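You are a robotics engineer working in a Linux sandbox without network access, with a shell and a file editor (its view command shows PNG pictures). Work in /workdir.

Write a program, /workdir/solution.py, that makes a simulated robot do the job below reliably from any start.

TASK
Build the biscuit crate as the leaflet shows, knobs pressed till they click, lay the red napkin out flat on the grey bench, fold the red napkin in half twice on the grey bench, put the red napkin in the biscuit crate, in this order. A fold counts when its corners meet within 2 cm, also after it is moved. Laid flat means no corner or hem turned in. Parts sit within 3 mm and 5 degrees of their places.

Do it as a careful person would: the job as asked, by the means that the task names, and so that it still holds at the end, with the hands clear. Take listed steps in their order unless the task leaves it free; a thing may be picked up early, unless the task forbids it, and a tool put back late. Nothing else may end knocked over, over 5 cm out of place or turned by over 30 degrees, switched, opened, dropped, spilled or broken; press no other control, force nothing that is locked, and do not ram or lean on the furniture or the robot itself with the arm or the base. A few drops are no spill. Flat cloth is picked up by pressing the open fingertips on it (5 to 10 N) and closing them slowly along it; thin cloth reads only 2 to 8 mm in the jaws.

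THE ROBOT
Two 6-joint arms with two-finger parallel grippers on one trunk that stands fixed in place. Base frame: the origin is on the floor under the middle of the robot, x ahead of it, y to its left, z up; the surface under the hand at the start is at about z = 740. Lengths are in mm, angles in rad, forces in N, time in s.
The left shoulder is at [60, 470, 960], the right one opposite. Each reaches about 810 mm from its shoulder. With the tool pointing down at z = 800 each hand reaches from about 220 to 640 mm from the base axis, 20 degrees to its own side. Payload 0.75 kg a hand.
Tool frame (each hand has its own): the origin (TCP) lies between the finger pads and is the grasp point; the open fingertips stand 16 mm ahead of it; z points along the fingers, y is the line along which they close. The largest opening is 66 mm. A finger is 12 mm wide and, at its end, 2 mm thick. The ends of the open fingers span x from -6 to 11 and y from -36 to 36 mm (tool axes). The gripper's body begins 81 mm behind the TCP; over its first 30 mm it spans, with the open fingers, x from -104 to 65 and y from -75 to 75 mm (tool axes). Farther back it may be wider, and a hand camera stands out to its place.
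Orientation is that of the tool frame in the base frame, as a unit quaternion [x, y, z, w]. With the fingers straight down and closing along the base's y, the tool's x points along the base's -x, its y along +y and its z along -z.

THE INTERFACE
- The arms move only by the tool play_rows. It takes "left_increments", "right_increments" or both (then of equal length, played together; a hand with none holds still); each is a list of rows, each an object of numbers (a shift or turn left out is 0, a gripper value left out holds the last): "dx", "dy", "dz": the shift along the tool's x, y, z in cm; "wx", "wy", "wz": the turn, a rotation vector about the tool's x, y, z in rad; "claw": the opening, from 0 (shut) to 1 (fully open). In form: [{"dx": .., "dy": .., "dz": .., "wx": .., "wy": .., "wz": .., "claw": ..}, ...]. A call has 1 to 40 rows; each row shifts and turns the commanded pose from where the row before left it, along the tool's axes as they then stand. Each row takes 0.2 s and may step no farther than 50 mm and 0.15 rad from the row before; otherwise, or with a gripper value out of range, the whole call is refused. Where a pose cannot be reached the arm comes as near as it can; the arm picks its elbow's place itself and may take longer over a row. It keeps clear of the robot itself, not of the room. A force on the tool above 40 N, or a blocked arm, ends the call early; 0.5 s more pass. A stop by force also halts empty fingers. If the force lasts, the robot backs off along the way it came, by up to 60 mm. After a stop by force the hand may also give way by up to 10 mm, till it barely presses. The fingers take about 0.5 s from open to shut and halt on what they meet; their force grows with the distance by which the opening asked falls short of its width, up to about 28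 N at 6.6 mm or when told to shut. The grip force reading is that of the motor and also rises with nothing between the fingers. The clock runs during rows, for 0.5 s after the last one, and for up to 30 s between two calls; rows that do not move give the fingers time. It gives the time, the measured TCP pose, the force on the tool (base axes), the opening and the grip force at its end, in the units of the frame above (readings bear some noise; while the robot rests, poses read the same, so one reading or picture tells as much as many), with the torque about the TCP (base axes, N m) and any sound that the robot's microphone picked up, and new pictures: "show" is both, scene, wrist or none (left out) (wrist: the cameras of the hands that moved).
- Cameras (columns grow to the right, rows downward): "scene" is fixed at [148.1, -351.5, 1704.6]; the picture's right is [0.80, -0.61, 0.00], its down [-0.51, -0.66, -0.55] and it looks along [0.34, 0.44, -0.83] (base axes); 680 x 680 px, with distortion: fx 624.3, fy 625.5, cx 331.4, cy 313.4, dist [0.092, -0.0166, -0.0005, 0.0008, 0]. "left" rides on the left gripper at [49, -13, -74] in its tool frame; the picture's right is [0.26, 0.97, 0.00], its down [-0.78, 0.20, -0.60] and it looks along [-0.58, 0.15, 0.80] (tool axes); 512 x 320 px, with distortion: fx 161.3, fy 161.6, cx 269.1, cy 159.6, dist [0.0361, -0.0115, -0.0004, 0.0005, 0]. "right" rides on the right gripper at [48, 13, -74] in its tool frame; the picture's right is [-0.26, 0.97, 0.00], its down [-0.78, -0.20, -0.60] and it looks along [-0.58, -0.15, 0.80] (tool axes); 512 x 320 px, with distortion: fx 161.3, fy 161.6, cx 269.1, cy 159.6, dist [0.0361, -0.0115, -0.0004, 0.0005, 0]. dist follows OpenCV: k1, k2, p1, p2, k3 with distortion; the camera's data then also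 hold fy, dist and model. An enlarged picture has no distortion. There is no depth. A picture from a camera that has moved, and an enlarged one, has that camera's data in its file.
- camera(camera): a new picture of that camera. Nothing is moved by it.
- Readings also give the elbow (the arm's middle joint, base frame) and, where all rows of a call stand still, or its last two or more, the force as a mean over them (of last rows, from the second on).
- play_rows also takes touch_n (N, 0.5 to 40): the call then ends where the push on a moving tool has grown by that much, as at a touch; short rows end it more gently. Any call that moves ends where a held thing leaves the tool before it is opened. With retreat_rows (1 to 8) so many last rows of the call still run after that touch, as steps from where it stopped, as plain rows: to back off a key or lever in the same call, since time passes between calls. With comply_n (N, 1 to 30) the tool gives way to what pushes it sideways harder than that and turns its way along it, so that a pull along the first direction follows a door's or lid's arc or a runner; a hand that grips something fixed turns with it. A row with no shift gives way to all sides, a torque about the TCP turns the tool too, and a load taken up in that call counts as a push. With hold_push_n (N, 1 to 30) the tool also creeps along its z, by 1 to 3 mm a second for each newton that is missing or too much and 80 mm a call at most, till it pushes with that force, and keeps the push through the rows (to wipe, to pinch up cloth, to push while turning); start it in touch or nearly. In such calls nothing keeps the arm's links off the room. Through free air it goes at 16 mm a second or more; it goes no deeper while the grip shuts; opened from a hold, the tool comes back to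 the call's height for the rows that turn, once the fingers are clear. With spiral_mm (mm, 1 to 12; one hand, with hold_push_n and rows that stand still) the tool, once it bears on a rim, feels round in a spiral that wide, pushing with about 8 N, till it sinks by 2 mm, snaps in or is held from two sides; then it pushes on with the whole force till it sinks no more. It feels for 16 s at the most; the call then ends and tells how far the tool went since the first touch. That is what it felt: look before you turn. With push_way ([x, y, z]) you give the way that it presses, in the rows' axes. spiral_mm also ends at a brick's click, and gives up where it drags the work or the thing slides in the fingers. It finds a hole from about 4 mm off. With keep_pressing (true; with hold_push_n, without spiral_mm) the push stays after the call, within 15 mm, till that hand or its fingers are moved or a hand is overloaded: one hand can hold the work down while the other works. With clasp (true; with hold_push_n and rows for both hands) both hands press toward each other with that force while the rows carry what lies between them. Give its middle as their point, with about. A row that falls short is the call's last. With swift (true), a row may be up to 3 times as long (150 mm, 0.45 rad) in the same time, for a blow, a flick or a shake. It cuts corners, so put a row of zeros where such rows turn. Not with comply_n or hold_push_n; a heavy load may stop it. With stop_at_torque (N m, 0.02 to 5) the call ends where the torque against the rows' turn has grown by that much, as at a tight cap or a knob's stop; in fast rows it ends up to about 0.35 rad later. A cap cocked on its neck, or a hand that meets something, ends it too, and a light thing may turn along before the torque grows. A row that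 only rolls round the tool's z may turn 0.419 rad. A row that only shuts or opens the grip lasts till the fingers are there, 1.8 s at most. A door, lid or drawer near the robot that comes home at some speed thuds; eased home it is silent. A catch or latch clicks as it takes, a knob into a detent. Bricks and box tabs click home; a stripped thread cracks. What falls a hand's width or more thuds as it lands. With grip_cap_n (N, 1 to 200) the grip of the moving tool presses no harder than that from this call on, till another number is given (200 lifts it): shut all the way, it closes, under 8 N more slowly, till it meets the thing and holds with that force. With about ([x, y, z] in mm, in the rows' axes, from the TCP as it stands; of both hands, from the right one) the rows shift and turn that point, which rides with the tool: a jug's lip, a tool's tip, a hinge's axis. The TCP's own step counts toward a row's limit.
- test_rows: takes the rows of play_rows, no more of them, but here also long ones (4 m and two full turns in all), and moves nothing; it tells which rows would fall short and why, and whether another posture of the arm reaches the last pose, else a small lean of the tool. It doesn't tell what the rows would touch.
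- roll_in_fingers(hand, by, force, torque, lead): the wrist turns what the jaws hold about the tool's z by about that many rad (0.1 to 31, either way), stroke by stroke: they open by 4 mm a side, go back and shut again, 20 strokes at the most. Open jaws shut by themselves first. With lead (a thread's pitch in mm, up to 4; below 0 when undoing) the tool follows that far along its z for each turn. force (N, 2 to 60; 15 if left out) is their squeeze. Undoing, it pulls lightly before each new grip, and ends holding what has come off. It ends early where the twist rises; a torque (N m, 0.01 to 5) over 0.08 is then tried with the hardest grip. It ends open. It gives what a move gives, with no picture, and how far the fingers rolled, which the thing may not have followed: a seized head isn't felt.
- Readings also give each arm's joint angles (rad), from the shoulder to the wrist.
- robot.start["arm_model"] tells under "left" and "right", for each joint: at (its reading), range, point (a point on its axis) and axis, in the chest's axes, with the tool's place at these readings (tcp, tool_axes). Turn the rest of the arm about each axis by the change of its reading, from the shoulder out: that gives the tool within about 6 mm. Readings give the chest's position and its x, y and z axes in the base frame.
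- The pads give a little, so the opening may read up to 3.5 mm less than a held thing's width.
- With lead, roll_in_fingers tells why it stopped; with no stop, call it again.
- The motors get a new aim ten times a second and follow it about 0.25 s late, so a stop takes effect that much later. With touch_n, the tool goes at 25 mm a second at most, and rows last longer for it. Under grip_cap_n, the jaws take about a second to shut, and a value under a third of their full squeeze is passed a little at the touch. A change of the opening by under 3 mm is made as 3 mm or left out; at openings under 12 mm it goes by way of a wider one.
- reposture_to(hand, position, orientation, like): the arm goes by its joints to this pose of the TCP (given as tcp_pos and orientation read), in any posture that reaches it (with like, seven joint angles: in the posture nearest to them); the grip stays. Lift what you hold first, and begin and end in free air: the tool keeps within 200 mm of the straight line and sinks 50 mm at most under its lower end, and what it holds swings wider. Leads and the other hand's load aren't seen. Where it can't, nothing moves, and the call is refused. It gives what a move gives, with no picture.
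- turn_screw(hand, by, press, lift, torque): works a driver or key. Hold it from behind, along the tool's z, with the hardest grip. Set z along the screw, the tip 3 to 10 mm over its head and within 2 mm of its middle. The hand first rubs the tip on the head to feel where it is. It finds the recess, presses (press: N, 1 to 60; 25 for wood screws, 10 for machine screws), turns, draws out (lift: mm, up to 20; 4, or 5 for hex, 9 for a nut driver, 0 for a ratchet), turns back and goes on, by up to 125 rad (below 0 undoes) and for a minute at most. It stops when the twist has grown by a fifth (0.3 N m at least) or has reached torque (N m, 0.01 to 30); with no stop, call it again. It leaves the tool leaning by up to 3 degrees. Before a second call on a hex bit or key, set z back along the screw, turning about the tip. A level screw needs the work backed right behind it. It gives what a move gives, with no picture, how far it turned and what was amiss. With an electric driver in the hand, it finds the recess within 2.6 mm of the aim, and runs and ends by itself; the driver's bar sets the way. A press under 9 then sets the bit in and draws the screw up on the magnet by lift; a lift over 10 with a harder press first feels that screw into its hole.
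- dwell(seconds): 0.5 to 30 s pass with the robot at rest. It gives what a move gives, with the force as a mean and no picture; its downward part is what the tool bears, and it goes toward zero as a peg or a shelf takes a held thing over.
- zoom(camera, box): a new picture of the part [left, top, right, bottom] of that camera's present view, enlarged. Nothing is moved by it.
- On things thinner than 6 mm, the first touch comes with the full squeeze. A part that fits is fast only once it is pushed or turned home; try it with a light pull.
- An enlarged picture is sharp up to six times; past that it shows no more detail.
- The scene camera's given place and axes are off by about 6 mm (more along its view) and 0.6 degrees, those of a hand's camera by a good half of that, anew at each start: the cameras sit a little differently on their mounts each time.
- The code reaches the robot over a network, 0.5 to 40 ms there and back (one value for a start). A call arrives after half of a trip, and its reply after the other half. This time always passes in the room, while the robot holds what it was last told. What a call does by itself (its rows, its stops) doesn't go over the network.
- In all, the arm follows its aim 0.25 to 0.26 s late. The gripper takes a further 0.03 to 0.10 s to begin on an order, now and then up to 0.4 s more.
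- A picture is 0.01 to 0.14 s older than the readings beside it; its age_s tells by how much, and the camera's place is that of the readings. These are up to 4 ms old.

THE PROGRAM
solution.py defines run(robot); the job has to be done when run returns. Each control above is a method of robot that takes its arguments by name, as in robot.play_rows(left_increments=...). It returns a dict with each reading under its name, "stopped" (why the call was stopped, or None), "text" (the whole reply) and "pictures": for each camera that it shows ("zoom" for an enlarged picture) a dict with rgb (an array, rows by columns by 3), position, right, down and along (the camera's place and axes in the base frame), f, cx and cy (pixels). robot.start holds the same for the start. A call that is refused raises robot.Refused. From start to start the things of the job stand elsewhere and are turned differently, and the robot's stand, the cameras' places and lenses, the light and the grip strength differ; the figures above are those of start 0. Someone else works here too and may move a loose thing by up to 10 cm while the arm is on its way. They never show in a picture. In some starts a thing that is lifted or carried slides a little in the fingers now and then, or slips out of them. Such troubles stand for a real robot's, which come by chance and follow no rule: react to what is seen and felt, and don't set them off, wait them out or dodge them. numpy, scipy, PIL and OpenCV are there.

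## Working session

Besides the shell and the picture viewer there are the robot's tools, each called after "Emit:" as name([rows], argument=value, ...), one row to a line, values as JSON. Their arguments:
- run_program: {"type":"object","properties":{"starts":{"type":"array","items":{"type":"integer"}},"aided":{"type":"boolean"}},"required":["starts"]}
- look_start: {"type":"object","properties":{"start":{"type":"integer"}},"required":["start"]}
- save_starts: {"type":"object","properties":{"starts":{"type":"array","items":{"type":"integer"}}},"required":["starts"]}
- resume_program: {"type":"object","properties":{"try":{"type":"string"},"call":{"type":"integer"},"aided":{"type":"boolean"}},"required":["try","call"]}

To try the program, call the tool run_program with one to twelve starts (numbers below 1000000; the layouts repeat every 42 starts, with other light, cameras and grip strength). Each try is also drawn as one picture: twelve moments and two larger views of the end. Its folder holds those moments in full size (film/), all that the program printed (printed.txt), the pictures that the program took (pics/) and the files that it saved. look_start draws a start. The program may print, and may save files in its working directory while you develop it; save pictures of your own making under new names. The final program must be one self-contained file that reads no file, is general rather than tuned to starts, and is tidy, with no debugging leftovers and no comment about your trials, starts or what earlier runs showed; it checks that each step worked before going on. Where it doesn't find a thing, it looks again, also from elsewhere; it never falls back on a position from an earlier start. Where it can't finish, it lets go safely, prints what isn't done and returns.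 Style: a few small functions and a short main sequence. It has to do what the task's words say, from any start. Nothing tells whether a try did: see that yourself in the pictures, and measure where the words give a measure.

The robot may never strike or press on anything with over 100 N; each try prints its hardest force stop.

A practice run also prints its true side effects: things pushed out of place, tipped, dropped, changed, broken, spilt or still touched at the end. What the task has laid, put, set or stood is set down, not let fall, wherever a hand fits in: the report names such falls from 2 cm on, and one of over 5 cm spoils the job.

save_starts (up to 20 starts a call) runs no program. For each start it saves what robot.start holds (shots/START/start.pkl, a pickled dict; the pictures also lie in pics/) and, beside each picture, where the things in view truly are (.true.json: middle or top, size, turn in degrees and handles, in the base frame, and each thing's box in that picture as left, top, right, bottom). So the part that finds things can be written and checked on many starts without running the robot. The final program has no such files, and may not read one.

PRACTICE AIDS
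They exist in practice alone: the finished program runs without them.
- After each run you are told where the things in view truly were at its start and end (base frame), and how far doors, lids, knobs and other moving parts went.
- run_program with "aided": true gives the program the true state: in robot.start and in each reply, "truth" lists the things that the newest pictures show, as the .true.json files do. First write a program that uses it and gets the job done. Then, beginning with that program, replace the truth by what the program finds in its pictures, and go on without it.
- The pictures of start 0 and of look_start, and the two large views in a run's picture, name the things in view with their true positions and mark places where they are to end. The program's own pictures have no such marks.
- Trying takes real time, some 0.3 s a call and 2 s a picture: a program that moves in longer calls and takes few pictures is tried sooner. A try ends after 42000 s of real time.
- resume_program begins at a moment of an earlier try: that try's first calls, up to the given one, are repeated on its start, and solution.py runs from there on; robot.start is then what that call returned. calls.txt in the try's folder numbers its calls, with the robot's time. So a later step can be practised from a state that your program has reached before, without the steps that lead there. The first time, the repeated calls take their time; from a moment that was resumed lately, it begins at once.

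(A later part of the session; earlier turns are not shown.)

```bash
cd /workdir; ls -t exp | head -12; grep -l "stroke" exp/*; for f in $(grep -l "stroke" exp/*); do echo "--- $f"; cat $f; done; ls -t runs | head -12
```

```text
d_k.py
d_e.py
d_w.py
d_in.py
d_m.py
d_s.py
d_b.py
d_c.py
d_f2.py
d_sc.py
d_p2.py
d_p1.py
exp/ft.py
--- exp/ft.py


def survey_cloth(cell, middle=(440, 0), half=260):
    return look_down(cell, None, middle, half)


def arc(first, last, stops):
    rise = np.linalg.norm((last - first)[:2]) / 2
    return [first + k * (last - first) + [0, 0, up * rise, 0, 0, 0] for k, up in stops]


def release2(ways, height, opening=44, stroke=45):
    glide({arm: [moved(arm, (BENCH + height + 8 - stance_of(arm)[2]) * Z)] for arm in ways}, step=6)
    for arm in ways: arm.settle()
    glide({arm: [moved(arm, -8 * Z)] for arm in ways}, step=3)
    peek(ways, 'down'); gaps(ways and next(iter(ways)).robot, 'down')
    play({arm: [shifted(arm.goal, k * opening / 2 * level(way)) for k in (0.3, 0.6, 1, 1, 1)] for arm, way in ways.items()}, opening * np.array([0.5, 0.8, 1, 1, 1]))
    peek(ways, 'open'); gaps(ways and next(iter(ways)).robot, 'open')
    glide({arm: [eased(arm, moved(arm, 5 * Z)), eased(arm, moved(arm, stroke * level(way) + 5 * Z))] for arm, way in ways.items()}, step=6, rest=0)
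    peek(ways, 'stroked')
    glide({arm: [eased(arm, moved(arm, (HOVER - BENCH - 15) * Z))] for arm in ways}, step=20, rest=0)


def fold(cell, moves, sides, depth, inners, height):
    ways = {a: heading(m[1] - m[0]) for a, m in moves.items()}
    if not scoop(cell, {a: (m[0], ways[a]) for a, m in moves.items()}, depth, inners): return False
    gaps(cell.robot, 'scooped')
    first = {a: moved(a, (BENCH + 3 - stance_of(a)[2]) * Z) for a in moves}
    last = lambda a: footing(cell, a, moves[a][1] - depth * level(ways[a]), ways[a], 0, [a.inner])[1]
    log('last', *[last(a) for a in moves])
    glide({a: arc(first[a], last(a), ((0.1, 0.27), (0.3, 0.66), (0.5, 0.9), (0.75, 0.68))) for a in moves}, 10, 2); gaps(cell.robot, 'top')
    for a, m in moves.items():
        look = look_with(cell, a, m[1], 70)
        e = look.edge(m[1], ways[a] + 180)
        s = None if sides is None else look.edge(m[1] + sides[a] - 20 * level(ways[a]), heading(-sides[a]))
        log('  target', m[1], e, s, None if s is None else (s - m[1] - sides[a]) @ unit(sides[a]))
        if e is not None: m[1] = e
    glide({a: arc(first[a], last(a), ((0.92, 0.35), (1, 0.14))) for a in moves}, 10); gaps(cell.robot, 'over')
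    peek(moves, 'over', 50)
    release2(ways, height)
    return True
133_start13
132_start13
131_start13
130_start13
129_start13
128_start13
127_start13
126_start13
125_start13
124_start13
123_start13
122_start13
```

```bash
cd /workdir; cat lib/k_knobs.py
```

```text
# ---------------------------------------------------------------- knobs

STATIONS = (([-100, 30, 0], 175, 68), ([-100, -150, 0], 130, 70), ([20, -20, 0], 150, 75), ([-70, -310, 0], 125, 68))    # from the board
PEG_OUT = PEG_TOP - POST_TOP - 8         # how far a peg stands out of its rail


def hand_points(opening):
    """Points all over the hand, in tool axes."""
    points = [block(*[np.linspace(a, b, (b - a) // 9 + 2) for a, b in box]) for box in HAND_BOXES]
    for z in np.r_[17:-10:-3, -10:-70:-8]:
        back, front, thick = (np.interp(z, [-45, -25, 0, 17], v) for v in ([-28, -20, -9, -1.5], [30, 24, 15, 9], [27, 22, 10, 2]))
        ys = opening / 2 + np.linspace(0, thick, 4)
        points.append(block(np.linspace(back, front, 6), np.r_[ys, -ys], [z]))
    return np.vstack(points)


def relief(things):
    """A function that tells how far points stay above the bench and the things on it."""
    heights = np.full((1800, 1200), BENCH, np.float32)
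    for points in sorted((apply(t.T, v) for t in things for v in t.shape.vertices), key=lambda p: p[:, 2].max()):
        cv2.fillConvexPoly(heights, cv2.convexHull((points[:, :2] + [0, 900]).round().astype(np.int32)), points[:, 2].max())
    heights = cv2.dilate(heights, np.ones((3, 3)))
    return lambda p: (p[:, 2] - heights[(p[:, 1] + 900).astype(int), p[:, 0].astype(int).clip(0)]).min()


def knob_at(head, tilt, toward):
    """The pose of a knob with its head at a point, tipped by tilt toward a heading."""
    return frame(head, turn(Z, toward) @ turn(Y, tilt)) @ frame(-BULB)


def tilt_of(T):
    return np.degrees(np.arccos(np.clip(T[2, 2], -1, 1)))


def match_knob(views, place, cell=0.7, half=48):
    """Rough poses of a knob near a place, the likeliest first: its outline is tried in all attitudes on the red in each picture."""
    span, patches = (np.arange(-half, half) + 0.5) * cell, []
    for picture, eye in views:
        sight = unit(place - eye.T[:3, 3])
        axes = np.array([unit(np.cross(sight, X)), unit(np.cross(sight, np.cross(sight, X)))])
        at = picture.project(place + span[None, :, None] * axes[0] + span[:, None, None] * axes[1], eye.T) - 0.5
        sign = 2 * picture.likeness("red") - 1 + 0.5 * picture.likeness("robot")
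        patches.append((axes, cv2.remap(sign, at.astype(np.float32), None, cv2.INTER_LINEAR)))
    trials, rows = [], np.vstack([axes for axes, _ in patches] + [0.15 * Z])
    for tilt, toward in [(0, 0)] + list(itertools.product((82, 102, 125, 163), range(0, 360, 12))):
        T, score, offsets = knob_at(np.zeros(3), tilt, toward), 0, []
        for axes, sign in patches:
            outline = np.zeros((60, 60), np.float32)
            for vertices in KNOB.vertices:
                cv2.fillConvexPoly(outline, cv2.convexHull(((apply(T, vertices) @ axes.T / cell + 29.5) * 8).astype(np.int32)), 1, shift=3)
            _, top, _, corner = cv2.minMaxLoc(cv2.matchTemplate(sign, outline, cv2.TM_CCORR))
            score, offsets = score + top, offsets + list((np.array(corner) + 30 - half) * cell)
        trials.append((score, shifted(T, place + np.linalg.lstsq(rows, offsets + [0], rcond=None)[0])))
    poses = []
    for _, T in sorted(trials, key=lambda trial: -trial[0]):
        if all(T[:3, 2] @ other[:3, 2] < 0.85 for other in poses):
            poses.append(T)
    return poses[:4]


def red_spots(cell, picture, eye):
    """The places of the small red patches on the bench that belong to nothing known."""
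    known = [thing for thing in cell.built if thing.shape.colour in ("red", "cream")]
    taken = paint(known, lambda p: picture.project(p, eye), eye, tuple(picture.size)) >= 0
    mask = (picture.likeness("red") > 0.5) & ~ndimage.binary_dilation(taken, iterations=4)
    _, _, stats, middles = cv2.connectedComponentsWithStats(mask.astype(np.uint8))
    low, high = (picture.on_level(middles[1:], eye, BENCH + up) for up in (14, 30))
    places = np.where(np.all(np.abs(apply(inv(cell.rack.T), high)[:, :2]) < [121, 68], axis=1, keepdims=True), high, low)
    areas = stats[1:, 4] * (apply(inv(eye), places)[:, 2] / picture.f) ** 2
    return [(area, p) for p, area in zip(places, areas) if 90 < area < 1500 and 225 < p[0] < 640 and -70 < p[1] < cell.left.wall + 20]


def spot_knobs(cell, station):
    """Places where loose knobs may lie, the likeliest first, as the left hand and the scene camera see them."""
    arm = cell.left
    offset, bearing, elevation = STATIONS[station % len(STATIONS)]
    target = apply(cell.rack.T, offset)
    arm.swing(aimed(arm, target, 320, bearing, elevation))
    arm.grip(OPENING, 1)
    spots = [spot for picture, eye in cell.views([target + block([-200, 300], [-400, 300], [0])], [arm]) for spot in red_spots(cell, picture, eye.T)]
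    places = []
    for _, place in sorted(spots, key=lambda spot: abs(np.log(spot[0] / 480))):
        if all(np.linalg.norm(place - other) > 20 for other in places):
            places.append(place)
    log('spots', np.array(places)[:, :2].ravel() if places else None)
    return places


def measure_knob(cell, place):
    """The knob at a place, seen from two sides; None if there is none."""
    arm, views, bearings = cell.left, [], []
    for turned, elevation in ((55, 62), (-55, 62), (0, 60), (110, 66), (-110, 66), (0, 85), (180, 70)):
        bearing = heading(arm.shoulder - place) + turned
        T = aimed(arm, place, 230, bearing, elevation, -0.4 * turned)
        if len(views) < 2 and arm.posture(T) is not None:
            arm.swing(T)
            arm.grip(OPENING, 1)
            views += cell.views([place + block([-26, 26], [-26, 26], [0])], [arm], scene=False)
    knobs = []
    for T in match_knob(views, place):
        knobs.append(Guess(T, KNOB, 3, (10, 10, 0)))
        cell.fit([(picture, Guess(eye.T, None, 1, 0.15)) for picture, eye in views], knobs[-1:], CLOSE)
    knob = max(knobs, key=lambda k: k.share)
    draw('knob', views, [knob], cell.things)
    log('knob', place, [round(k.share, 2) for k in knobs], apply(knob.T, 14 * Z), 'tilt', np.degrees(np.arccos(knob.T[2, 2])), heading(knob.T[:, 2]))
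    return knob if knob.share > 0.35 else None


def knob_hold(lean, flip, depth, spin=0):
    return frame(BULB, turn(Z, spin) @ turn(Y, lean) @ pointing_down(flip)) @ frame([-3, 0, -depth])


def knob_holds(arm, T, things, rise=0.0):
    """For each way to hold a knob, the easiest tool pose at which the hand has it at T: its cost, the pose, and the posture above it."""
    T = knob_at(apply(T, BULB), tilt_of(T), heading(T[:, 2]))
    hand, room_over, best = hand_points(30), relief(things), {}
    for *way, spin in itertools.product(range(0, 180, 6), (0, 180), (10.5, 13), range(0, 360, 10)):
        pose = T @ knob_hold(*way, spin)
        slant = 180 - tilt_of(pose)
        if slant < 68 and abs(pose[2, 1]) < 0.52 and (room := room_over(apply(pose, hand)) + rise) > -2.5:
            cost = (slant / 35) ** 2 + 6 * pose[2, 1] ** 2 + np.exp(1 - 0.5 * room) * 0.5 + 0.4 * (way[2] > 11)
            least = best.get(tuple(way), (np.inf,))[0]
            if cost < least and cost + (way_up := column(arm, pose, CARRY))[0] < least:
                best[tuple(way)] = cost + way_up[0], pose, way_up[1]
    return best


def plan_knob(cell, takes, seats):
    """The easiest move of a knob to any of the seats: cost, tool pose to take it, tool pose on it, and its pose at the end."""
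    plans = [(np.inf, None, None, None)]
    for ends in (knob_holds(cell.left, seat, cell.things + [Guess(cell.rack.T, BOARD)]) for seat in seats):
        plans += [(cost + ends[way][0] + 0.3 * np.abs(q - ends[way][2]).max() + cell.chance.uniform(0, 0.4),
                   pose, knob_hold(*way), ends[way][1] @ inv(knob_hold(*way))) for way, (cost, pose, q) in takes.items() if way in ends]
    return min(plans, key=lambda plan: plan[0])


def knob_takes(cell, knob, places):
    """The ways to take a knob from where it lies. The bench is taken to be as high as the knob's underside."""
    things = cell.things + [Guess(cell.rack.T, BOARD)]
    rise = np.clip(-relief(things)(knob.corners[np.argsort(knob.corners[:, 2])[:1]]), -2, 4)
    others = [Guess(knob_at(p, 0, 0), KNOB) for p in places if np.linalg.norm((p - apply(knob.T, 14 * Z))[:2]) > 20]
    log('rise', rise)
    return knob_holds(cell.left, knob.T, things + others, rise)


def take_knob(cell, knob, pose):
    """Picks a knob up with the tool at this pose. False if it was not there, or did not stay in the fingers."""
    arm = cell.left
    swing_over(arm, pose, CARRY)
    arm.move(shifted(pose, 32 * Z), width=31, step=15, rest=1)
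    arm.settle()
    views = cell.views([knob.corners], [arm], scene=False)
    head = apply(knob.expect(knob.T, 3, (6, 6, 0)).T, BULB)
    cell.fit(views, [knob], (5,) + CLOSE)
    draw('pick', views, [knob], cell.things)
    log('pick', knob.share, apply(knob.T, BULB) - head, deg(gap(knob.prior, knob.T))[3:], 'tool', pose[:3, 2], pose[:3, 0])
    pose = shifted(pose, apply(knob.T, BULB) - head)
    if knob.share > 0.3 and arm.move(shifted(pose, 20 * Z), pose, step=5, rest=2):
        rep(arm, 'at')
        arm.grip(0, 6)
        rep(arm, 'shut')
        arm.rise(arm.goal[2, 3] + 20, 6)
    arm.rise(CARRY)
    return 15 < arm.width < 26


def watch_knob(cell, knob, seat):
    """Fits the knob to what both hands see of it over its peg. False if it, or the crate, is not to be seen there."""
    rail = min((t for t in cell.built if t.shape is RAIL), key=lambda t: np.linalg.norm(t.T[:3, 3] - seat[:3, 3]))
    anchors = [Guess(cell.base.T, BASE), Guess(rail.T, RAIL, (0.3, 0.3, 0.2), 0.1)]
    views = cell.views([np.vstack([knob.corners, seat[:3, 3] + block([-14, 14], [-14, 14], [-12])])], cell.arms, scene=False, trust=2)
    fit(views, [knob.expect(knob.T, 2.5, (7, 7, 0))] + anchors, [t for t in cell.built if t is not rail], (5,) + CLOSE)
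    draw('peg', views, [knob] + anchors, [t for t in cell.built if t is not rail])
    arm = cell.left #D
    log('  peg', knob.share, [round(a.share, 2) for a in anchors], 'moved', deg(gap(knob.prior, knob.T)), 'off', knob.T[:3, 3] - seat[:3, 3], 'axis', np.degrees(knob.T[:2, 2]), 'err', gap(arm.goal, arm.pose)[:3], 'F', arm.force)
    return knob.share > 0.2 and max(anchor.share for anchor in anchors) > 0.25


def set_on_peg(cell, knob, hold, seat):
    """Lowers the knob in the left hand on to its peg and lets go. False if it does not go on."""
    arm = cell.left

    def look():
        knob.T = arm.pose @ inv(hold)
        return watch_knob(cell, knob, seat) and arm.width > 12

    over = lambda up: shifted(seat @ hold, up * Z)
    is_on = lambda: knob.T[2, 3] - seat[2, 3] < PEG_OUT - 4 and np.linalg.norm((knob.T - seat)[:2, 3]) < 2.5
    swing_over(arm, over(0), CARRY)
    for _ in range(5):
        for up, step in ((PEG_OUT + 14, 8), (PEG_OUT + 5, 3)):
            arm.move(over(arm.goal[2, 3] - over(0)[2, 3] - 3), over(up), step=step, rest=1)
            arm.settle()
            if not look():
                return False
            hold = inv(knob.T) @ arm.pose
        arm.move(over(PEG_OUT + 3), over(1), step=1.5, rest=2)
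        look()
        if not is_on():
            wiggle(arm, 3, 0)
            look()
        if is_on():
            arm.relax(1)
            arm.grip(31)
            arm.rise(CARRY, 15)
            return True
        arm.rise(over(PEG_OUT + 35)[2, 3], 6)
    return False


def press_ways(cell, knob):
    """The ways to set the tips of the nearly shut fingers on top of a knob: cost, arm and tool pose."""
    hand, room_over = hand_points(4), relief([thing for thing in cell.things if thing is not knob])
    for lean, flip, spin in itertools.product(range(0, 41, 4), (0, 180), range(0, 360, 15)):
        R = turn(Z, spin) @ turn(Y, lean) @ pointing_down(flip)
        pose = frame(apply(knob.T, 28 * Z), R) @ frame([np.clip(25 * R[2, 0], -4.5, 4.5) - 3.75, 0, -TIP - 1])
        if room_over(apply(pose, hand)) > 8:
            for arm in cell.arms:
                yield (lean / 10) ** 2 + column(arm, pose, CARRY)[0] + 1.5 * (arm is cell.right), arm, pose


def press_knob(cell, knob):
    """Presses a knob that sits on its peg, harder and harder. True if it clicked."""
    cost, arm, pose = min(press_ways(cell, knob), key=lambda way: way[0])
    log('press plan', cost, arm.side, pose[:3, 2], pose[:3, 1])
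    clicks = arm.clicks
    if arm is cell.right:
        park(cell.left)
    swing_over(arm, pose, CARRY)
    arm.move(shifted(pose, 25 * Z), width=40, step=12, rest=1)
    arm.settle()
    seen = Guess(knob.T, KNOB, (3, 3, 0.5), 0)
    views = cell.views([knob.corners], [arm], scene=False)
    fit(views, [seen], [t for t in cell.things if t is not knob], (5,) + CLOSE)
    draw('press', views, [seen], [t for t in cell.things if t is not knob])
    log('  press look', seen.share, gap(knob.T, seen.T)[:3])
    if seen.share > 0.3:
        pose = shifted(pose, gap(knob.T, seen.T)[:3])
        arm.move(shifted(pose, 12 * Z), width=4, step=5, rest=3)
        arm.settle()
        arm.move(shifted(pose, -2 * Z), step=3, rest=1)
        for force in (6, 10, 14, 18, 21, 24):
            ran = arm.lean_on(-force * Z)
            log('  lean', force, 'off', gap(pose, arm.pose)[:3], 'F', arm.force, 'w', arm.width)
            if not ran or arm.clicks > clicks or arm.pose[2, 3] < pose[2, 3] - 9:
                break
        arm.lean_on(0 * Z)
    arm.rise(CARRY, 12)
    if arm is cell.right:
        watch_from(cell, -110)
    return arm.clicks > clicks


def lay_knob(cell, pose):
    """Sets the knob in the left hand down, with the tool at about this pose."""
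    arm = cell.left
    swing_over(arm, pose, CARRY)
    arm.move(shifted(pose, 25 * Z), step=15)
    arm.move(shifted(pose, -3 * Z), step=4, rest=2)
    arm.play([arm.goal] * 6, np.linspace(22, 34, 6))
    arm.rise(CARRY, 15)


def shift_knob(cell, knob, takes, places):
    """Lays a knob that cannot be taken for a peg on the empty board, where it can: on its side if possible, else as it lies now."""
    spots = [apply(cell.rack.T, [-85, y, 22]) for y in (17.5, -25, 55)]
    spot = next((spot for spot in spots if all(np.linalg.norm((spot - place)[:2]) > 38 for place in places)), spots[0])
    for tilt in (82, tilt_of(knob.T)):
        cost, pose, hold, seat = plan_knob(cell, takes, [knob_at(spot + 7 * (tilt < 45) * Z, tilt, toward) for toward in (90, 180, 270)])
        log('plan rest', tilt, cost)
        if cost < 8.5:
            break
    if cost < np.inf and take_knob(cell, knob, pose):
        lay_knob(cell, seat @ hold)


def fit_knob(cell, knob, places, pegs):
    """Brings a knob on to one of the pegs, or to a better place for that. True if it is on."""
    takes = knob_takes(cell, knob, places)
    cost, pose, hold, seat = plan_knob(cell, takes, [cell.base.T @ peg for peg in pegs])
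    log('plan', cost)
    if cost > 8.5:
        return shift_knob(cell, knob, takes, places)
    if not take_knob(cell, knob, pose):
        return False
    log('seat', seat[:3, 3], 'tool', (seat @ hold)[:3, 2], (seat @ hold)[:3, 0])
    with contextlib.suppress(Failed):
        if set_on_peg(cell, knob, hold, seat):
            cell.built[knob] = min(pegs, key=lambda peg: np.linalg.norm(apply(cell.base.T, peg[:3, 3]) - seat[:3, 3]))
            cell.things.append(knob)
            cell.place_crate(cell.base.T)
            return True
    cell.left.rise(CARRY)
    if cell.left.width > 12:
        lay_knob(cell, pose)


def fit_knobs(cell):
    """Sets a knob on each peg and presses it home. Gives the number of knobs that did not click."""
    pegs, tried, loose = [frame([x, y, POST_TOP + 8]) for x in (-PITCH, PITCH) for y in (-PITCH, PITCH)], [], 0
    watch_from(cell, -110)
    for _ in range(20):
        pegs = [peg for peg in pegs if not any(np.allclose(peg, place) for place in cell.built.values())]
        if not pegs:
            return loose
        log('== knob', len(pegs))
        places, clicks = spot_knobs(cell, len(tried)), cell.left.clicks
        place = min(places, key=lambda p: sum(np.linalg.norm(p - other) < 20 for other in tried), default=None)
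        knob = None if place is None else measure_knob(cell, place)
        find_crate(cell)
        if knob is None or not fit_knob(cell, knob, places, pegs):
            tried.append(np.zeros(3) if place is None else place)
        elif not (cell.left.clicks > clicks or any(press_knob(cell, knob) for _ in range(3))):
            log('NO CLICK')
            loose += 1
    raise Failed("not all knobs are on")
```

```bash
cd /workdir; cat lib/g_arm.py lib/h_cell.py
```

```text
# ---------------------------------------------------------------- arms

UPPER, FOREARM, HAND, ELBOW_OFFSET = 305.85, 300.0, 199.8, 0.196
FLANGE = np.array([[0.0, 0, 1], [0, 1, 0], [-1, 0, 0]])
LIMITS = np.array([[-2.9, 2.9], [-1.7, 1.19], [0.5, 2.9], [-2.9, 2.9], [-1.65, 2.05], [-2.9, 2.9]])
SLACK = 10.0
EASY = np.array([0, 0, 0, 0, 1.0, 0])
STIFFNESS = np.array([200, 200, 200, 60, 60, 60]) * 1e3      # N mm / rad
HAND_BOXES = (((-26, 26), (-79, 79), (-98, -70)), ((20, 69), (-35, 35), (-95, -64)),      # the hand's body in tool axes, with a margin
              ((-122, -22), (-28, 28), (-140, -88)), ((-45, 45), (-45, 45), (-250, -98)))
HAND_CORNERS = np.vstack([block(*box) for box in HAND_BOXES])
HAND_BALLS = np.array([[-87, 0, -116, 41], [-2, -26, -75, 62], [-2, 26, -75, 62], [41, 0, -86, 36], [0, 0, -172, 53]])


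def links(q):
    """Elbow, wrist and tool pose at the joint angles q, from the shoulder."""
    waist = rotation(q[0] * Z)
    fore = waist @ rotation((q[1] + q[2] - np.pi / 2) * Y) @ rotation(q[3] * X)
    R = fore @ rotation(q[4] * Y) @ rotation(q[5] * X) @ FLANGE
    elbow = UPPER * waist @ [np.sin(q[1] + ELBOW_OFFSET), 0, np.cos(q[1] + ELBOW_OFFSET)]
    wrist = elbow + FOREARM * fore[:, 0]
    return elbow, wrist, frame(wrist + HAND * R[:, 2], R)


def angles(T, near):
    """Joint angles for a tool pose (from the shoulder), the wrist's as near as can be to `near`."""
    w = T[:3, 3] - HAND * T[:3, 2]
    span = np.linalg.norm(w)
    bend = np.arccos(np.clip((span ** 2 - UPPER ** 2 - FOREARM ** 2) / (2 * UPPER * FOREARM), -1, 1))
    q = [np.arctan2(w[1], w[0]),
         np.arccos(w[2] / span) - np.arctan2(FOREARM * np.sin(bend), UPPER + FOREARM * np.cos(bend)) - ELBOW_OFFSET,
         bend + ELBOW_OFFSET]
    rest = (rotation(q[0] * Z) @ rotation((q[1] + q[2] - np.pi / 2) * Y)).T @ T[:3, :3] @ FLANGE.T
    a, b, c = np.arctan2(rest[1, 0], -rest[2, 0]), np.arccos(np.clip(rest[0, 0], -1, 1)), np.arctan2(rest[0, 1], rest[0, 2])
    wrists = [near[3:] + wrap(np.array(v) - near[3:], 2 * np.pi) for v in ((a, b, c), (a + np.pi, -b, c + np.pi))]
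    return np.r_[q, min(wrists, key=lambda v: np.abs(v - near[3:]) @ [1, 1, 0.3])]


def off_trunk(q):
    """How far the hand, as balls (middle and radius), stays from the trunk and from the foot of its arm."""
    x, y, z = apply(links(q)[2], HAND_BALLS[:, :3]).T
    outside = (x - 109, z + 135), (np.hypot(x, y) - 103, z + 81), (np.hypot(x, y) - 74, z + 37)
    return (np.linalg.norm(np.maximum(outside, 0), axis=1) - HAND_BALLS[:, 3]).min()


def between_hands(A, B):
    """How far two hands, as balls, stay from each other."""
    a, b = (apply(T, HAND_BALLS[:, :3]) for T in (A, B))
    return (np.linalg.norm(a[:, None] - b, axis=-1) - HAND_BALLS[:, 3] - HAND_BALLS[:, 3:]).min()


def lags(q):
    """How far friction and weight hold each joint back while its reading rises, and while it falls."""
    lifting = 0.65 + 0.004 * np.hypot(*links(q)[1][:2])
    return np.radians([[-0.12, 0.25, 0.0, -0.15, -0.25, -0.15], [0.12, lifting, 0.7, 0.15, 0.25, 0.15]])


def line(start, *stops, step=25.0):
    """Poses along straight lines from the start through the stops."""
    path = [start]
    for T in stops:
        A, d = path[-1], gap(path[-1], T)
        n = int(np.ceil(max(np.linalg.norm(d[:3]) / step, np.linalg.norm(d[3:]) / min(0.1, step / 150), 0.5)))
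        path += [nudged(A, d * (i + 1) / n) for i in range(n)]
    return path[1:]


def stop_in(reply):
    """Why a call ended early, if it did."""
    return reply["stopped"] or ("out of reach" if "out of reach" in reply["text"] else None)


class Arm:
    """One arm. pose is where the tool truly is, goal where it was last sent, aim what the motors were told for that."""

    def __init__(self, robot, side):
        self.robot, self.side, self.camera = robot, side, Camera(robot, side)
        self.signs = np.array([-1, 1, 1, -1, 1, -1]) if side == "left" else np.ones(6)
        self.shoulder = np.add(robot.start["chest position"], robot.start["arm_model"][side]["point"][1])
        self.errors = np.zeros(15)       # of the joints' zeros, of the shoulder's place, and of the camera's mount
        self.sightings, self.clicks = [], 0
        self.read(robot.start)
        self.goal, self.q, self.aim, self.way = self.pose, self.joints, self.told(self.joints), np.ones(6)
        self.at, self.trim = self.joints, np.zeros(6)
        self.inner = 1                   # which finger, by the tool's y, is on the side of the cloth that the hand holds
        self.wall = 618.0                # the room's left wall lies beyond this
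        self.mount = inv(self.aim) @ self.camera.first.eye

    def read(self, reply):
        get = lambda name: np.array(reply[f"{self.side}_{name}"], float)
        told = frame(get("tcp_pos") - self.shoulder, Rotation.from_quat(get("orientation")).as_matrix())
        self.joints = angles(told, np.delete(get("joint angles"), 2) * self.signs)
        self.width, self.squeeze = float(get("width")), float(get("grasp_force"))
        self.force = get("wrist_force") #D
        self.stopped, self.clock = stop_in(reply), reply["clock"]
        self.clicks += any(line.startswith("heard") and ("snap" in line or "click" in line) for line in reply["text"].splitlines())

    @property
    def pose(self):
        return self.forward(self.joints, self.errors)

    def bones(self, q):
        """Points along the upper arm, the forearm and the hand."""
        elbow, wrist, tool = links(q)
        return np.linspace([0 * Z, elbow, wrist], [elbow, wrist, tool[:3, 3]], 16, axis=1) + self.shoulder

    def told(self, q):
        return shifted(links(q)[2], self.shoulder)

    def forward(self, q, errors):
        return shifted(links(q + errors[:6])[2], self.shoulder + errors[6:9])

    def posture(self, T, near=EASY, slack=0.0):
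        """The joint readings at which the tool truly is at T; None where it is out of reach.
        Plans keep a margin, of which a move may use some (slack, mm) for its corrections."""
        q = angles(shifted(T, -self.shoulder - self.errors[6:9]), near) - self.errors[:6]
        x, y, z = apply(T, HAND_CORNERS).T
        by_shelf, by_leaflet = (x > 500) & (y < -540 - slack), (y > -190) & (z < 1020) & (x > 655 + slack + 0.45 * (z - BENCH))
        clear = y.max() < self.wall + slack and not np.any(by_shelf | by_leaflet)
        within = np.all(np.abs(q - LIMITS.mean(1)) < np.ptp(LIMITS, axis=1) / 2 + 0.012 * slack)
        return q if clear and within and (x.min() > 220 or off_trunk(q) > 6 - 2 * slack) else None

    def postures(self, path, q, slack=0.0):
        """The joint readings along a path that begins next to q; None where the arm cannot follow it."""
        found = [q]
        for T in path:
            found.append(self.posture(T, found[-1], slack))
            if found[-1] is None or np.abs(found[-1] - found[-2]).max() > 0.6:
                return None
        return found[1:]

    # the camera on the hand

    def joints_of(self, picture):
        return angles(shifted(picture.eye @ inv(self.mount), -self.shoulder), self.joints)

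    def eye(self, q, errors=None):
        errors = self.errors if errors is None else errors
        return self.forward(q, errors) @ nudged(self.mount, errors[9:])

    def learn(self, q, eye):
        """Takes in where the camera was found to be at these joint readings, and works out the arm's errors anew."""
        noise = eye.doubt + np.diag(np.repeat([0.3, 0.001], 3)) ** 2
        self.sightings.append((q, eye.T, np.linalg.cholesky(np.linalg.inv(noise)).T))
        usual = np.r_[np.radians([1, 0.7, 0.7, 3, 3, 3]), 5, 5, 3, 4, 4, 4, np.radians([0.35] * 3)]
        misses = lambda x: np.concatenate([x] + [w @ gap(self.eye(q, x * usual), T) for q, T, w in self.sightings])
        self.errors = least_squares(misses, self.errors / usual, loss="soft_l1", f_scale=3).x * usual

    # moving

    def aim_for(self, q, lead=True):
        """What to tell the motors for these readings."""
        if lead:
            moves = np.abs(q - self.at) > 0.0015
            self.way, self.at = np.where(moves, np.sign(q - self.at), self.way), np.where(moves, q, self.at)
        self.q = q
        return self.told(q - np.where(self.way > 0, *lags(q)) + self.trim)

    def aims(self, path, lead):
        postures = self.postures(path, self.q, SLACK)
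        if postures is None:
            raise Failed(f"the {self.side} arm cannot reach {path[-1][:3, 3].round()}")
        return [self.aim] + [self.aim_for(q, lead) for q in postures]

    def took(self, reply, path, aims):
        """Notes a reply. After a stop the aim is about where the tool is."""
        self.read(reply)
        self.goal, self.aim = path[-1], aims[-1]
        if self.stopped:
            self.goal, self.q, self.aim, self.trim = self.pose, self.joints, self.told(self.joints - lags(self.joints).mean(0)), np.zeros(6)
        self.at = np.where(np.abs(self.joints - self.at) > 0.009, self.joints, self.at)

    def play(self, path, width=None, lead=True, **options):
        return play({self: path}, width, lead, **options)

    def move(self, *stops, step=25.0, rest=0, **options):
        path = line(self.goal, *stops, step=step)
        return self.play(path + path[-1:] * rest, **options)

    def grip(self, width, rows=3, **options):
        self.play([self.goal] * rows, width, **options)

    def settle(self):
        """Reads the arm anew, and from now on allows for what its joints have fallen short by."""
        self.read(self.robot.dwell(seconds=0.5))
        self.trim += 0.5 * np.clip(self.q - self.joints, -0.008, 0.008)

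    def relax(self, rows=2):
        """Stops pushing on whatever the tool touches."""
        self.play(line(self.goal, self.pose, step=6) + [self.pose] * rows, lead=False)

    def leaning(self, force):
        """The aim at which the tool, which rests on something, pushes on it with this force."""
        slopes = np.array([gap(links(self.q)[2], links(self.q + 1e-4 * d)[2])[:3] / 1e-4 for d in np.eye(6)])
        self.trim = slopes @ force / STIFFNESS
        return self.aim_for(self.q, False)

    def lean_on(self, force):
        aims = [self.aim] + line(self.aim, self.leaning(force), step=2.5)
        return send({self: [self.goal]}, {self: aims + aims[-1:]})

    def rise(self, height, step=25.0):
        """Goes straight up as far as the arm can, and the rest of the way by raising its upper arm."""
        path = [self.goal] + line(self.goal, shifted(self.goal, max(height - self.goal[2, 3], 0) * Z), step=step)
        while len(path) > 1 and self.postures(path, self.q, SLACK) is None:
            path.pop()
        q = (self.postures(path, self.q, SLACK) or [self.q])[-1]
        while path[-1][2, 3] < height - 3 and q[1] > LIMITS[1, 0]:
            q = q - [0, step / 600, 0, 0, 0, 0]
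            path.append(self.forward(q, self.errors))
        self.play(path[1:] or path)

    def off_wall(self, T, q):
        """A pose next to T with room for the hand to turn, and its posture; None if T has that room."""
        short = max(T[1, 3], (T[:3, 3] - HAND * T[:3, 2])[1]) + 135 - self.wall
        postures = self.postures(line(T, shifted(T, -short * Y)), q) if short > 0 else None
        return postures and (shifted(T, -short * Y), postures[-1])

    def swing(self, T, q=None):
        """Goes to T by the joints, through free air."""
        q = self.posture(T) if q is None else q
        if q is None:
            raise Failed(f"the {self.side} arm cannot reach {T[:3, 3].round()}")
        leaving, coming = self.off_wall(self.goal, self.q), self.off_wall(T, q)
        if leaving:
            self.move(leaving[0])
        self.reposture(*(coming or (T, q)))
        if coming:
            self.move(T)

    def reposture(self, T, q):
        """One move by the joints or, where the robot finds no way at once, several that turn the wrist high over the bench."""
        if not self.by_joints(T, q):
            for wrist in np.linspace(self.joints[3:], q[3:], 5):
                high = np.r_[0.6 * self.signs[0], -0.1, 1.9, wrist]
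                self.by_joints(self.forward(high, self.errors), high)
            if not self.by_joints(T, q):
                raise Failed(f"the {self.side} arm finds no way to {T[:3, 3].round()}")

    def by_joints(self, T, q):
        before, self.trim = (self.q, self.at, self.way), np.zeros(6)
        aim = self.aim_for(q)
        try:
            self.took(self.robot.reposture_to(
                hand=self.side, position=aim[:3, 3].tolist(), orientation=Rotation.from_matrix(aim[:3, :3]).as_quat().tolist(),
                like=np.insert(q * self.signs, 2, 0).tolist()), [T], [aim])
        except self.robot.Refused as reason:
            log('   REFUSED swing', self.side, self.joints, q, str(reason)[:90])
            self.q, self.at, self.way = before
            return False
        return True


def play(paths, width=None, lead=True, **options):
    """Plays a path for one arm, or equally long ones for both. True if it ran to its end."""
    return send(paths, {arm: arm.aims(path, lead) for arm, path in paths.items()}, width, **options)


def send(paths, aims, width=None, jaws=None, **options):
    count = len(next(iter(aims.values()))) - 1
    rows = {arm: [] for arm in paths}
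    for i, opening in enumerate(np.broadcast_to(width, count)):
        steps = {arm: gap(poses[i], poses[i + 1]) for arm, poses in aims.items()}
        parts = int(max(max(np.linalg.norm(d[:3]) / 48, np.linalg.norm(d[3:]) / 0.145) for d in steps.values())) + 1
        for (arm, d), k in itertools.product(steps.items(), range(parts)):
            axes = nudged(aims[arm][i], d * k / parts)[:3, :3]
            row = dict(zip(("dx", "dy", "dz", "wx", "wy", "wz"), (np.r_[d[:3] @ axes / 10, d[3:] @ axes] / parts).round(7).tolist()))
            rows[arm].append(row if opening is None or jaws is not None and arm not in jaws else dict(row, claw=float(opening) / OPENING))
    first = next(iter(paths))
    for i in range(0, len(rows[first]), 40):
        reply = first.robot.play_rows(**{arm.side + "_increments": rows[arm][i:i + 40] for arm in paths}, **options)
        if stop_in(reply):
            break
    for arm, path in paths.items():
        arm.took(reply, path, aims[arm])
    return not stop_in(reply)


# ---------------------------------------------------------------- looking

CLOSE = (3, 1.5, 0.8, 0.6)               # how far (mm) the rounds of a fit look for an edge
NEAR = (8, 5) + CLOSE
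FAR = (30, 20, 12) + NEAR
PATIENCE = 7000.0                        # seconds after which nothing is begun anew


class Cell:
    """The robot, and what is known of the things on the bench."""

    def __init__(self, robot):
        self.robot = robot
        self.arms = self.left, self.right = Arm(robot, "left"), Arm(robot, "right")
        self.scene = Camera(robot, "scene")
        self.scene_eye = self.scene.first.eye
        self.things, self.base, self.rack = [], None, None
        self.watcher = self.right        # the arm whose camera is on the crate
        self.chance = np.random.default_rng(0)     # varies the way of a renewed attempt
        self.missed = []                 # places where the napkin has just not been got hold of
        self.layings = 0                 # how often in a row the open napkin has been laid out anew
        self.built = {}                  # the parts on the base, each with its place in the base's frame

    def has_time(self):
        return max(arm.clock for arm in self.arms) < PATIENCE

    def other(self, arm):
        return self.left if arm is self.right else self.right

    def place_crate(self, T):
        self.base.T = T
        for part, place in self.built.items():
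            part.T = T @ place

    def views(self, regions, arms=(), scene=True, trust=1.0):
        """Enlarged pictures of each region (a set of points), each with a Guess of its camera."""
        views = []
        if scene:
            eye = Guess(self.scene_eye, None, 0.3 * trust, 0.02 * trust)
            views += [(self.scene.shoot(self.scene.box_round(points, eye.T)), eye) for points in regions]
        for arm in arms:
            pictures = [arm.camera.shoot(arm.camera.box_round(points, arm.eye(arm.joints))) for points in regions]
            eye = Guess(arm.eye(arm.joints_of(pictures[len(pictures) // 2])), None, trust, 0.15 * trust)
            views += [(picture, eye) for picture in pictures]
        return views

    def fit(self, views, things, reaches=NEAR):
        fit(views, things, [t for t in self.things if t not in things], reaches)


def aimed(arm, target, distance, bearing, elevation, roll=0.0, off=25.0):
    """The tool pose from which the hand's camera sees the target clear of the fingers."""
    sight = -(np.cos(np.radians(elevation)) * level(bearing) + np.sin(np.radians(elevation)) * Z)
    right = unit(np.cross(Z, sight))
    axes = np.column_stack([right, np.cross(sight, right), sight]) @ turn(Z, roll) @ turn(X, -off)
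    return frame(target - distance * sight, axes) @ inv(arm.mount)


def park(*arms):
    for arm in arms:
        T = frame([250, 470 if arm.side == "left" else -450, 1020], pointing_down())
        if not np.allclose(arm.goal, T):
            arm.swing(T)


def clear_view(cell, middle):
    """Takes the hands to where they hide least of a place from the scene camera."""
    arm, eye = cell.right, cell.scene_eye[:3, 3]
    sights = unit(np.r_[middle[:2], BENCH] + block(*[np.linspace(-210, 210, 11)] * 2, [0]) - eye)

    def hidden(T):
        body = arm.bones(arm.posture(T)).reshape(-1, 3) - eye
        return np.mean(np.linalg.norm(np.cross(sights[:, None], body), axis=-1).min(1) < 65)

    park(*cell.arms)
    rest = min(arm.goal, frame([230, -620, 950], pointing_down(-40)), frame([760, -450, 930], pointing_down(0, 50)), key=hidden)
    if rest is not arm.goal:
        arm.swing(rest)


def calibrate(cell, arm, base):
    """Finds the errors of an arm's readings by looking at the crate's base from several sides."""
    side = 1 if arm.side == "left" else -1
    for distance, turned, elevation, roll in ((300, 0, 55, 0), (260, 35, 65, 50), (300, -30, 45, -40), (240, 20, 80, -50),
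                                              (360, 30, 40, 10), (260, -15, 60, 60), (330, 0, 70, 0)):
        target = base.T[:3, 3] + 30 * Z
        T = aimed(arm, target, distance, heading(arm.shoulder - target) + side * turned, elevation, side * roll)
        if arm.posture(T) is None:
            continue
        arm.swing(T)
        arm.grip(OPENING, 1)
        base.expect(base.T)
        picture = arm.camera.shoot()
        eye = Guess(arm.eye(arm.joints_of(picture)), None, 10, 4)
        cell.fit([(picture, eye)], [base], (30,) + FAR)
        pictures = [arm.camera.shoot(arm.camera.box_round(apply(base.T, block(xs, ys, [0, 80])), eye.T, 0))
                    for xs in ((-140, -40), (40, 140)) for ys in ((-140, -40), (40, 140))]
        cell.fit([(picture, eye) for picture in pictures], [base], CLOSE)
        log('cal', arm.side, base.matched, base.seen, gap(eye.prior, eye.T)[:3], np.degrees(gap(eye.prior, eye.T)[3:]))
        if base.share > 0.45:
            arm.learn(arm.joints_of(pictures[2]), eye)
    log('errors', np.degrees(arm.errors[:6]), arm.errors[6:12])
```

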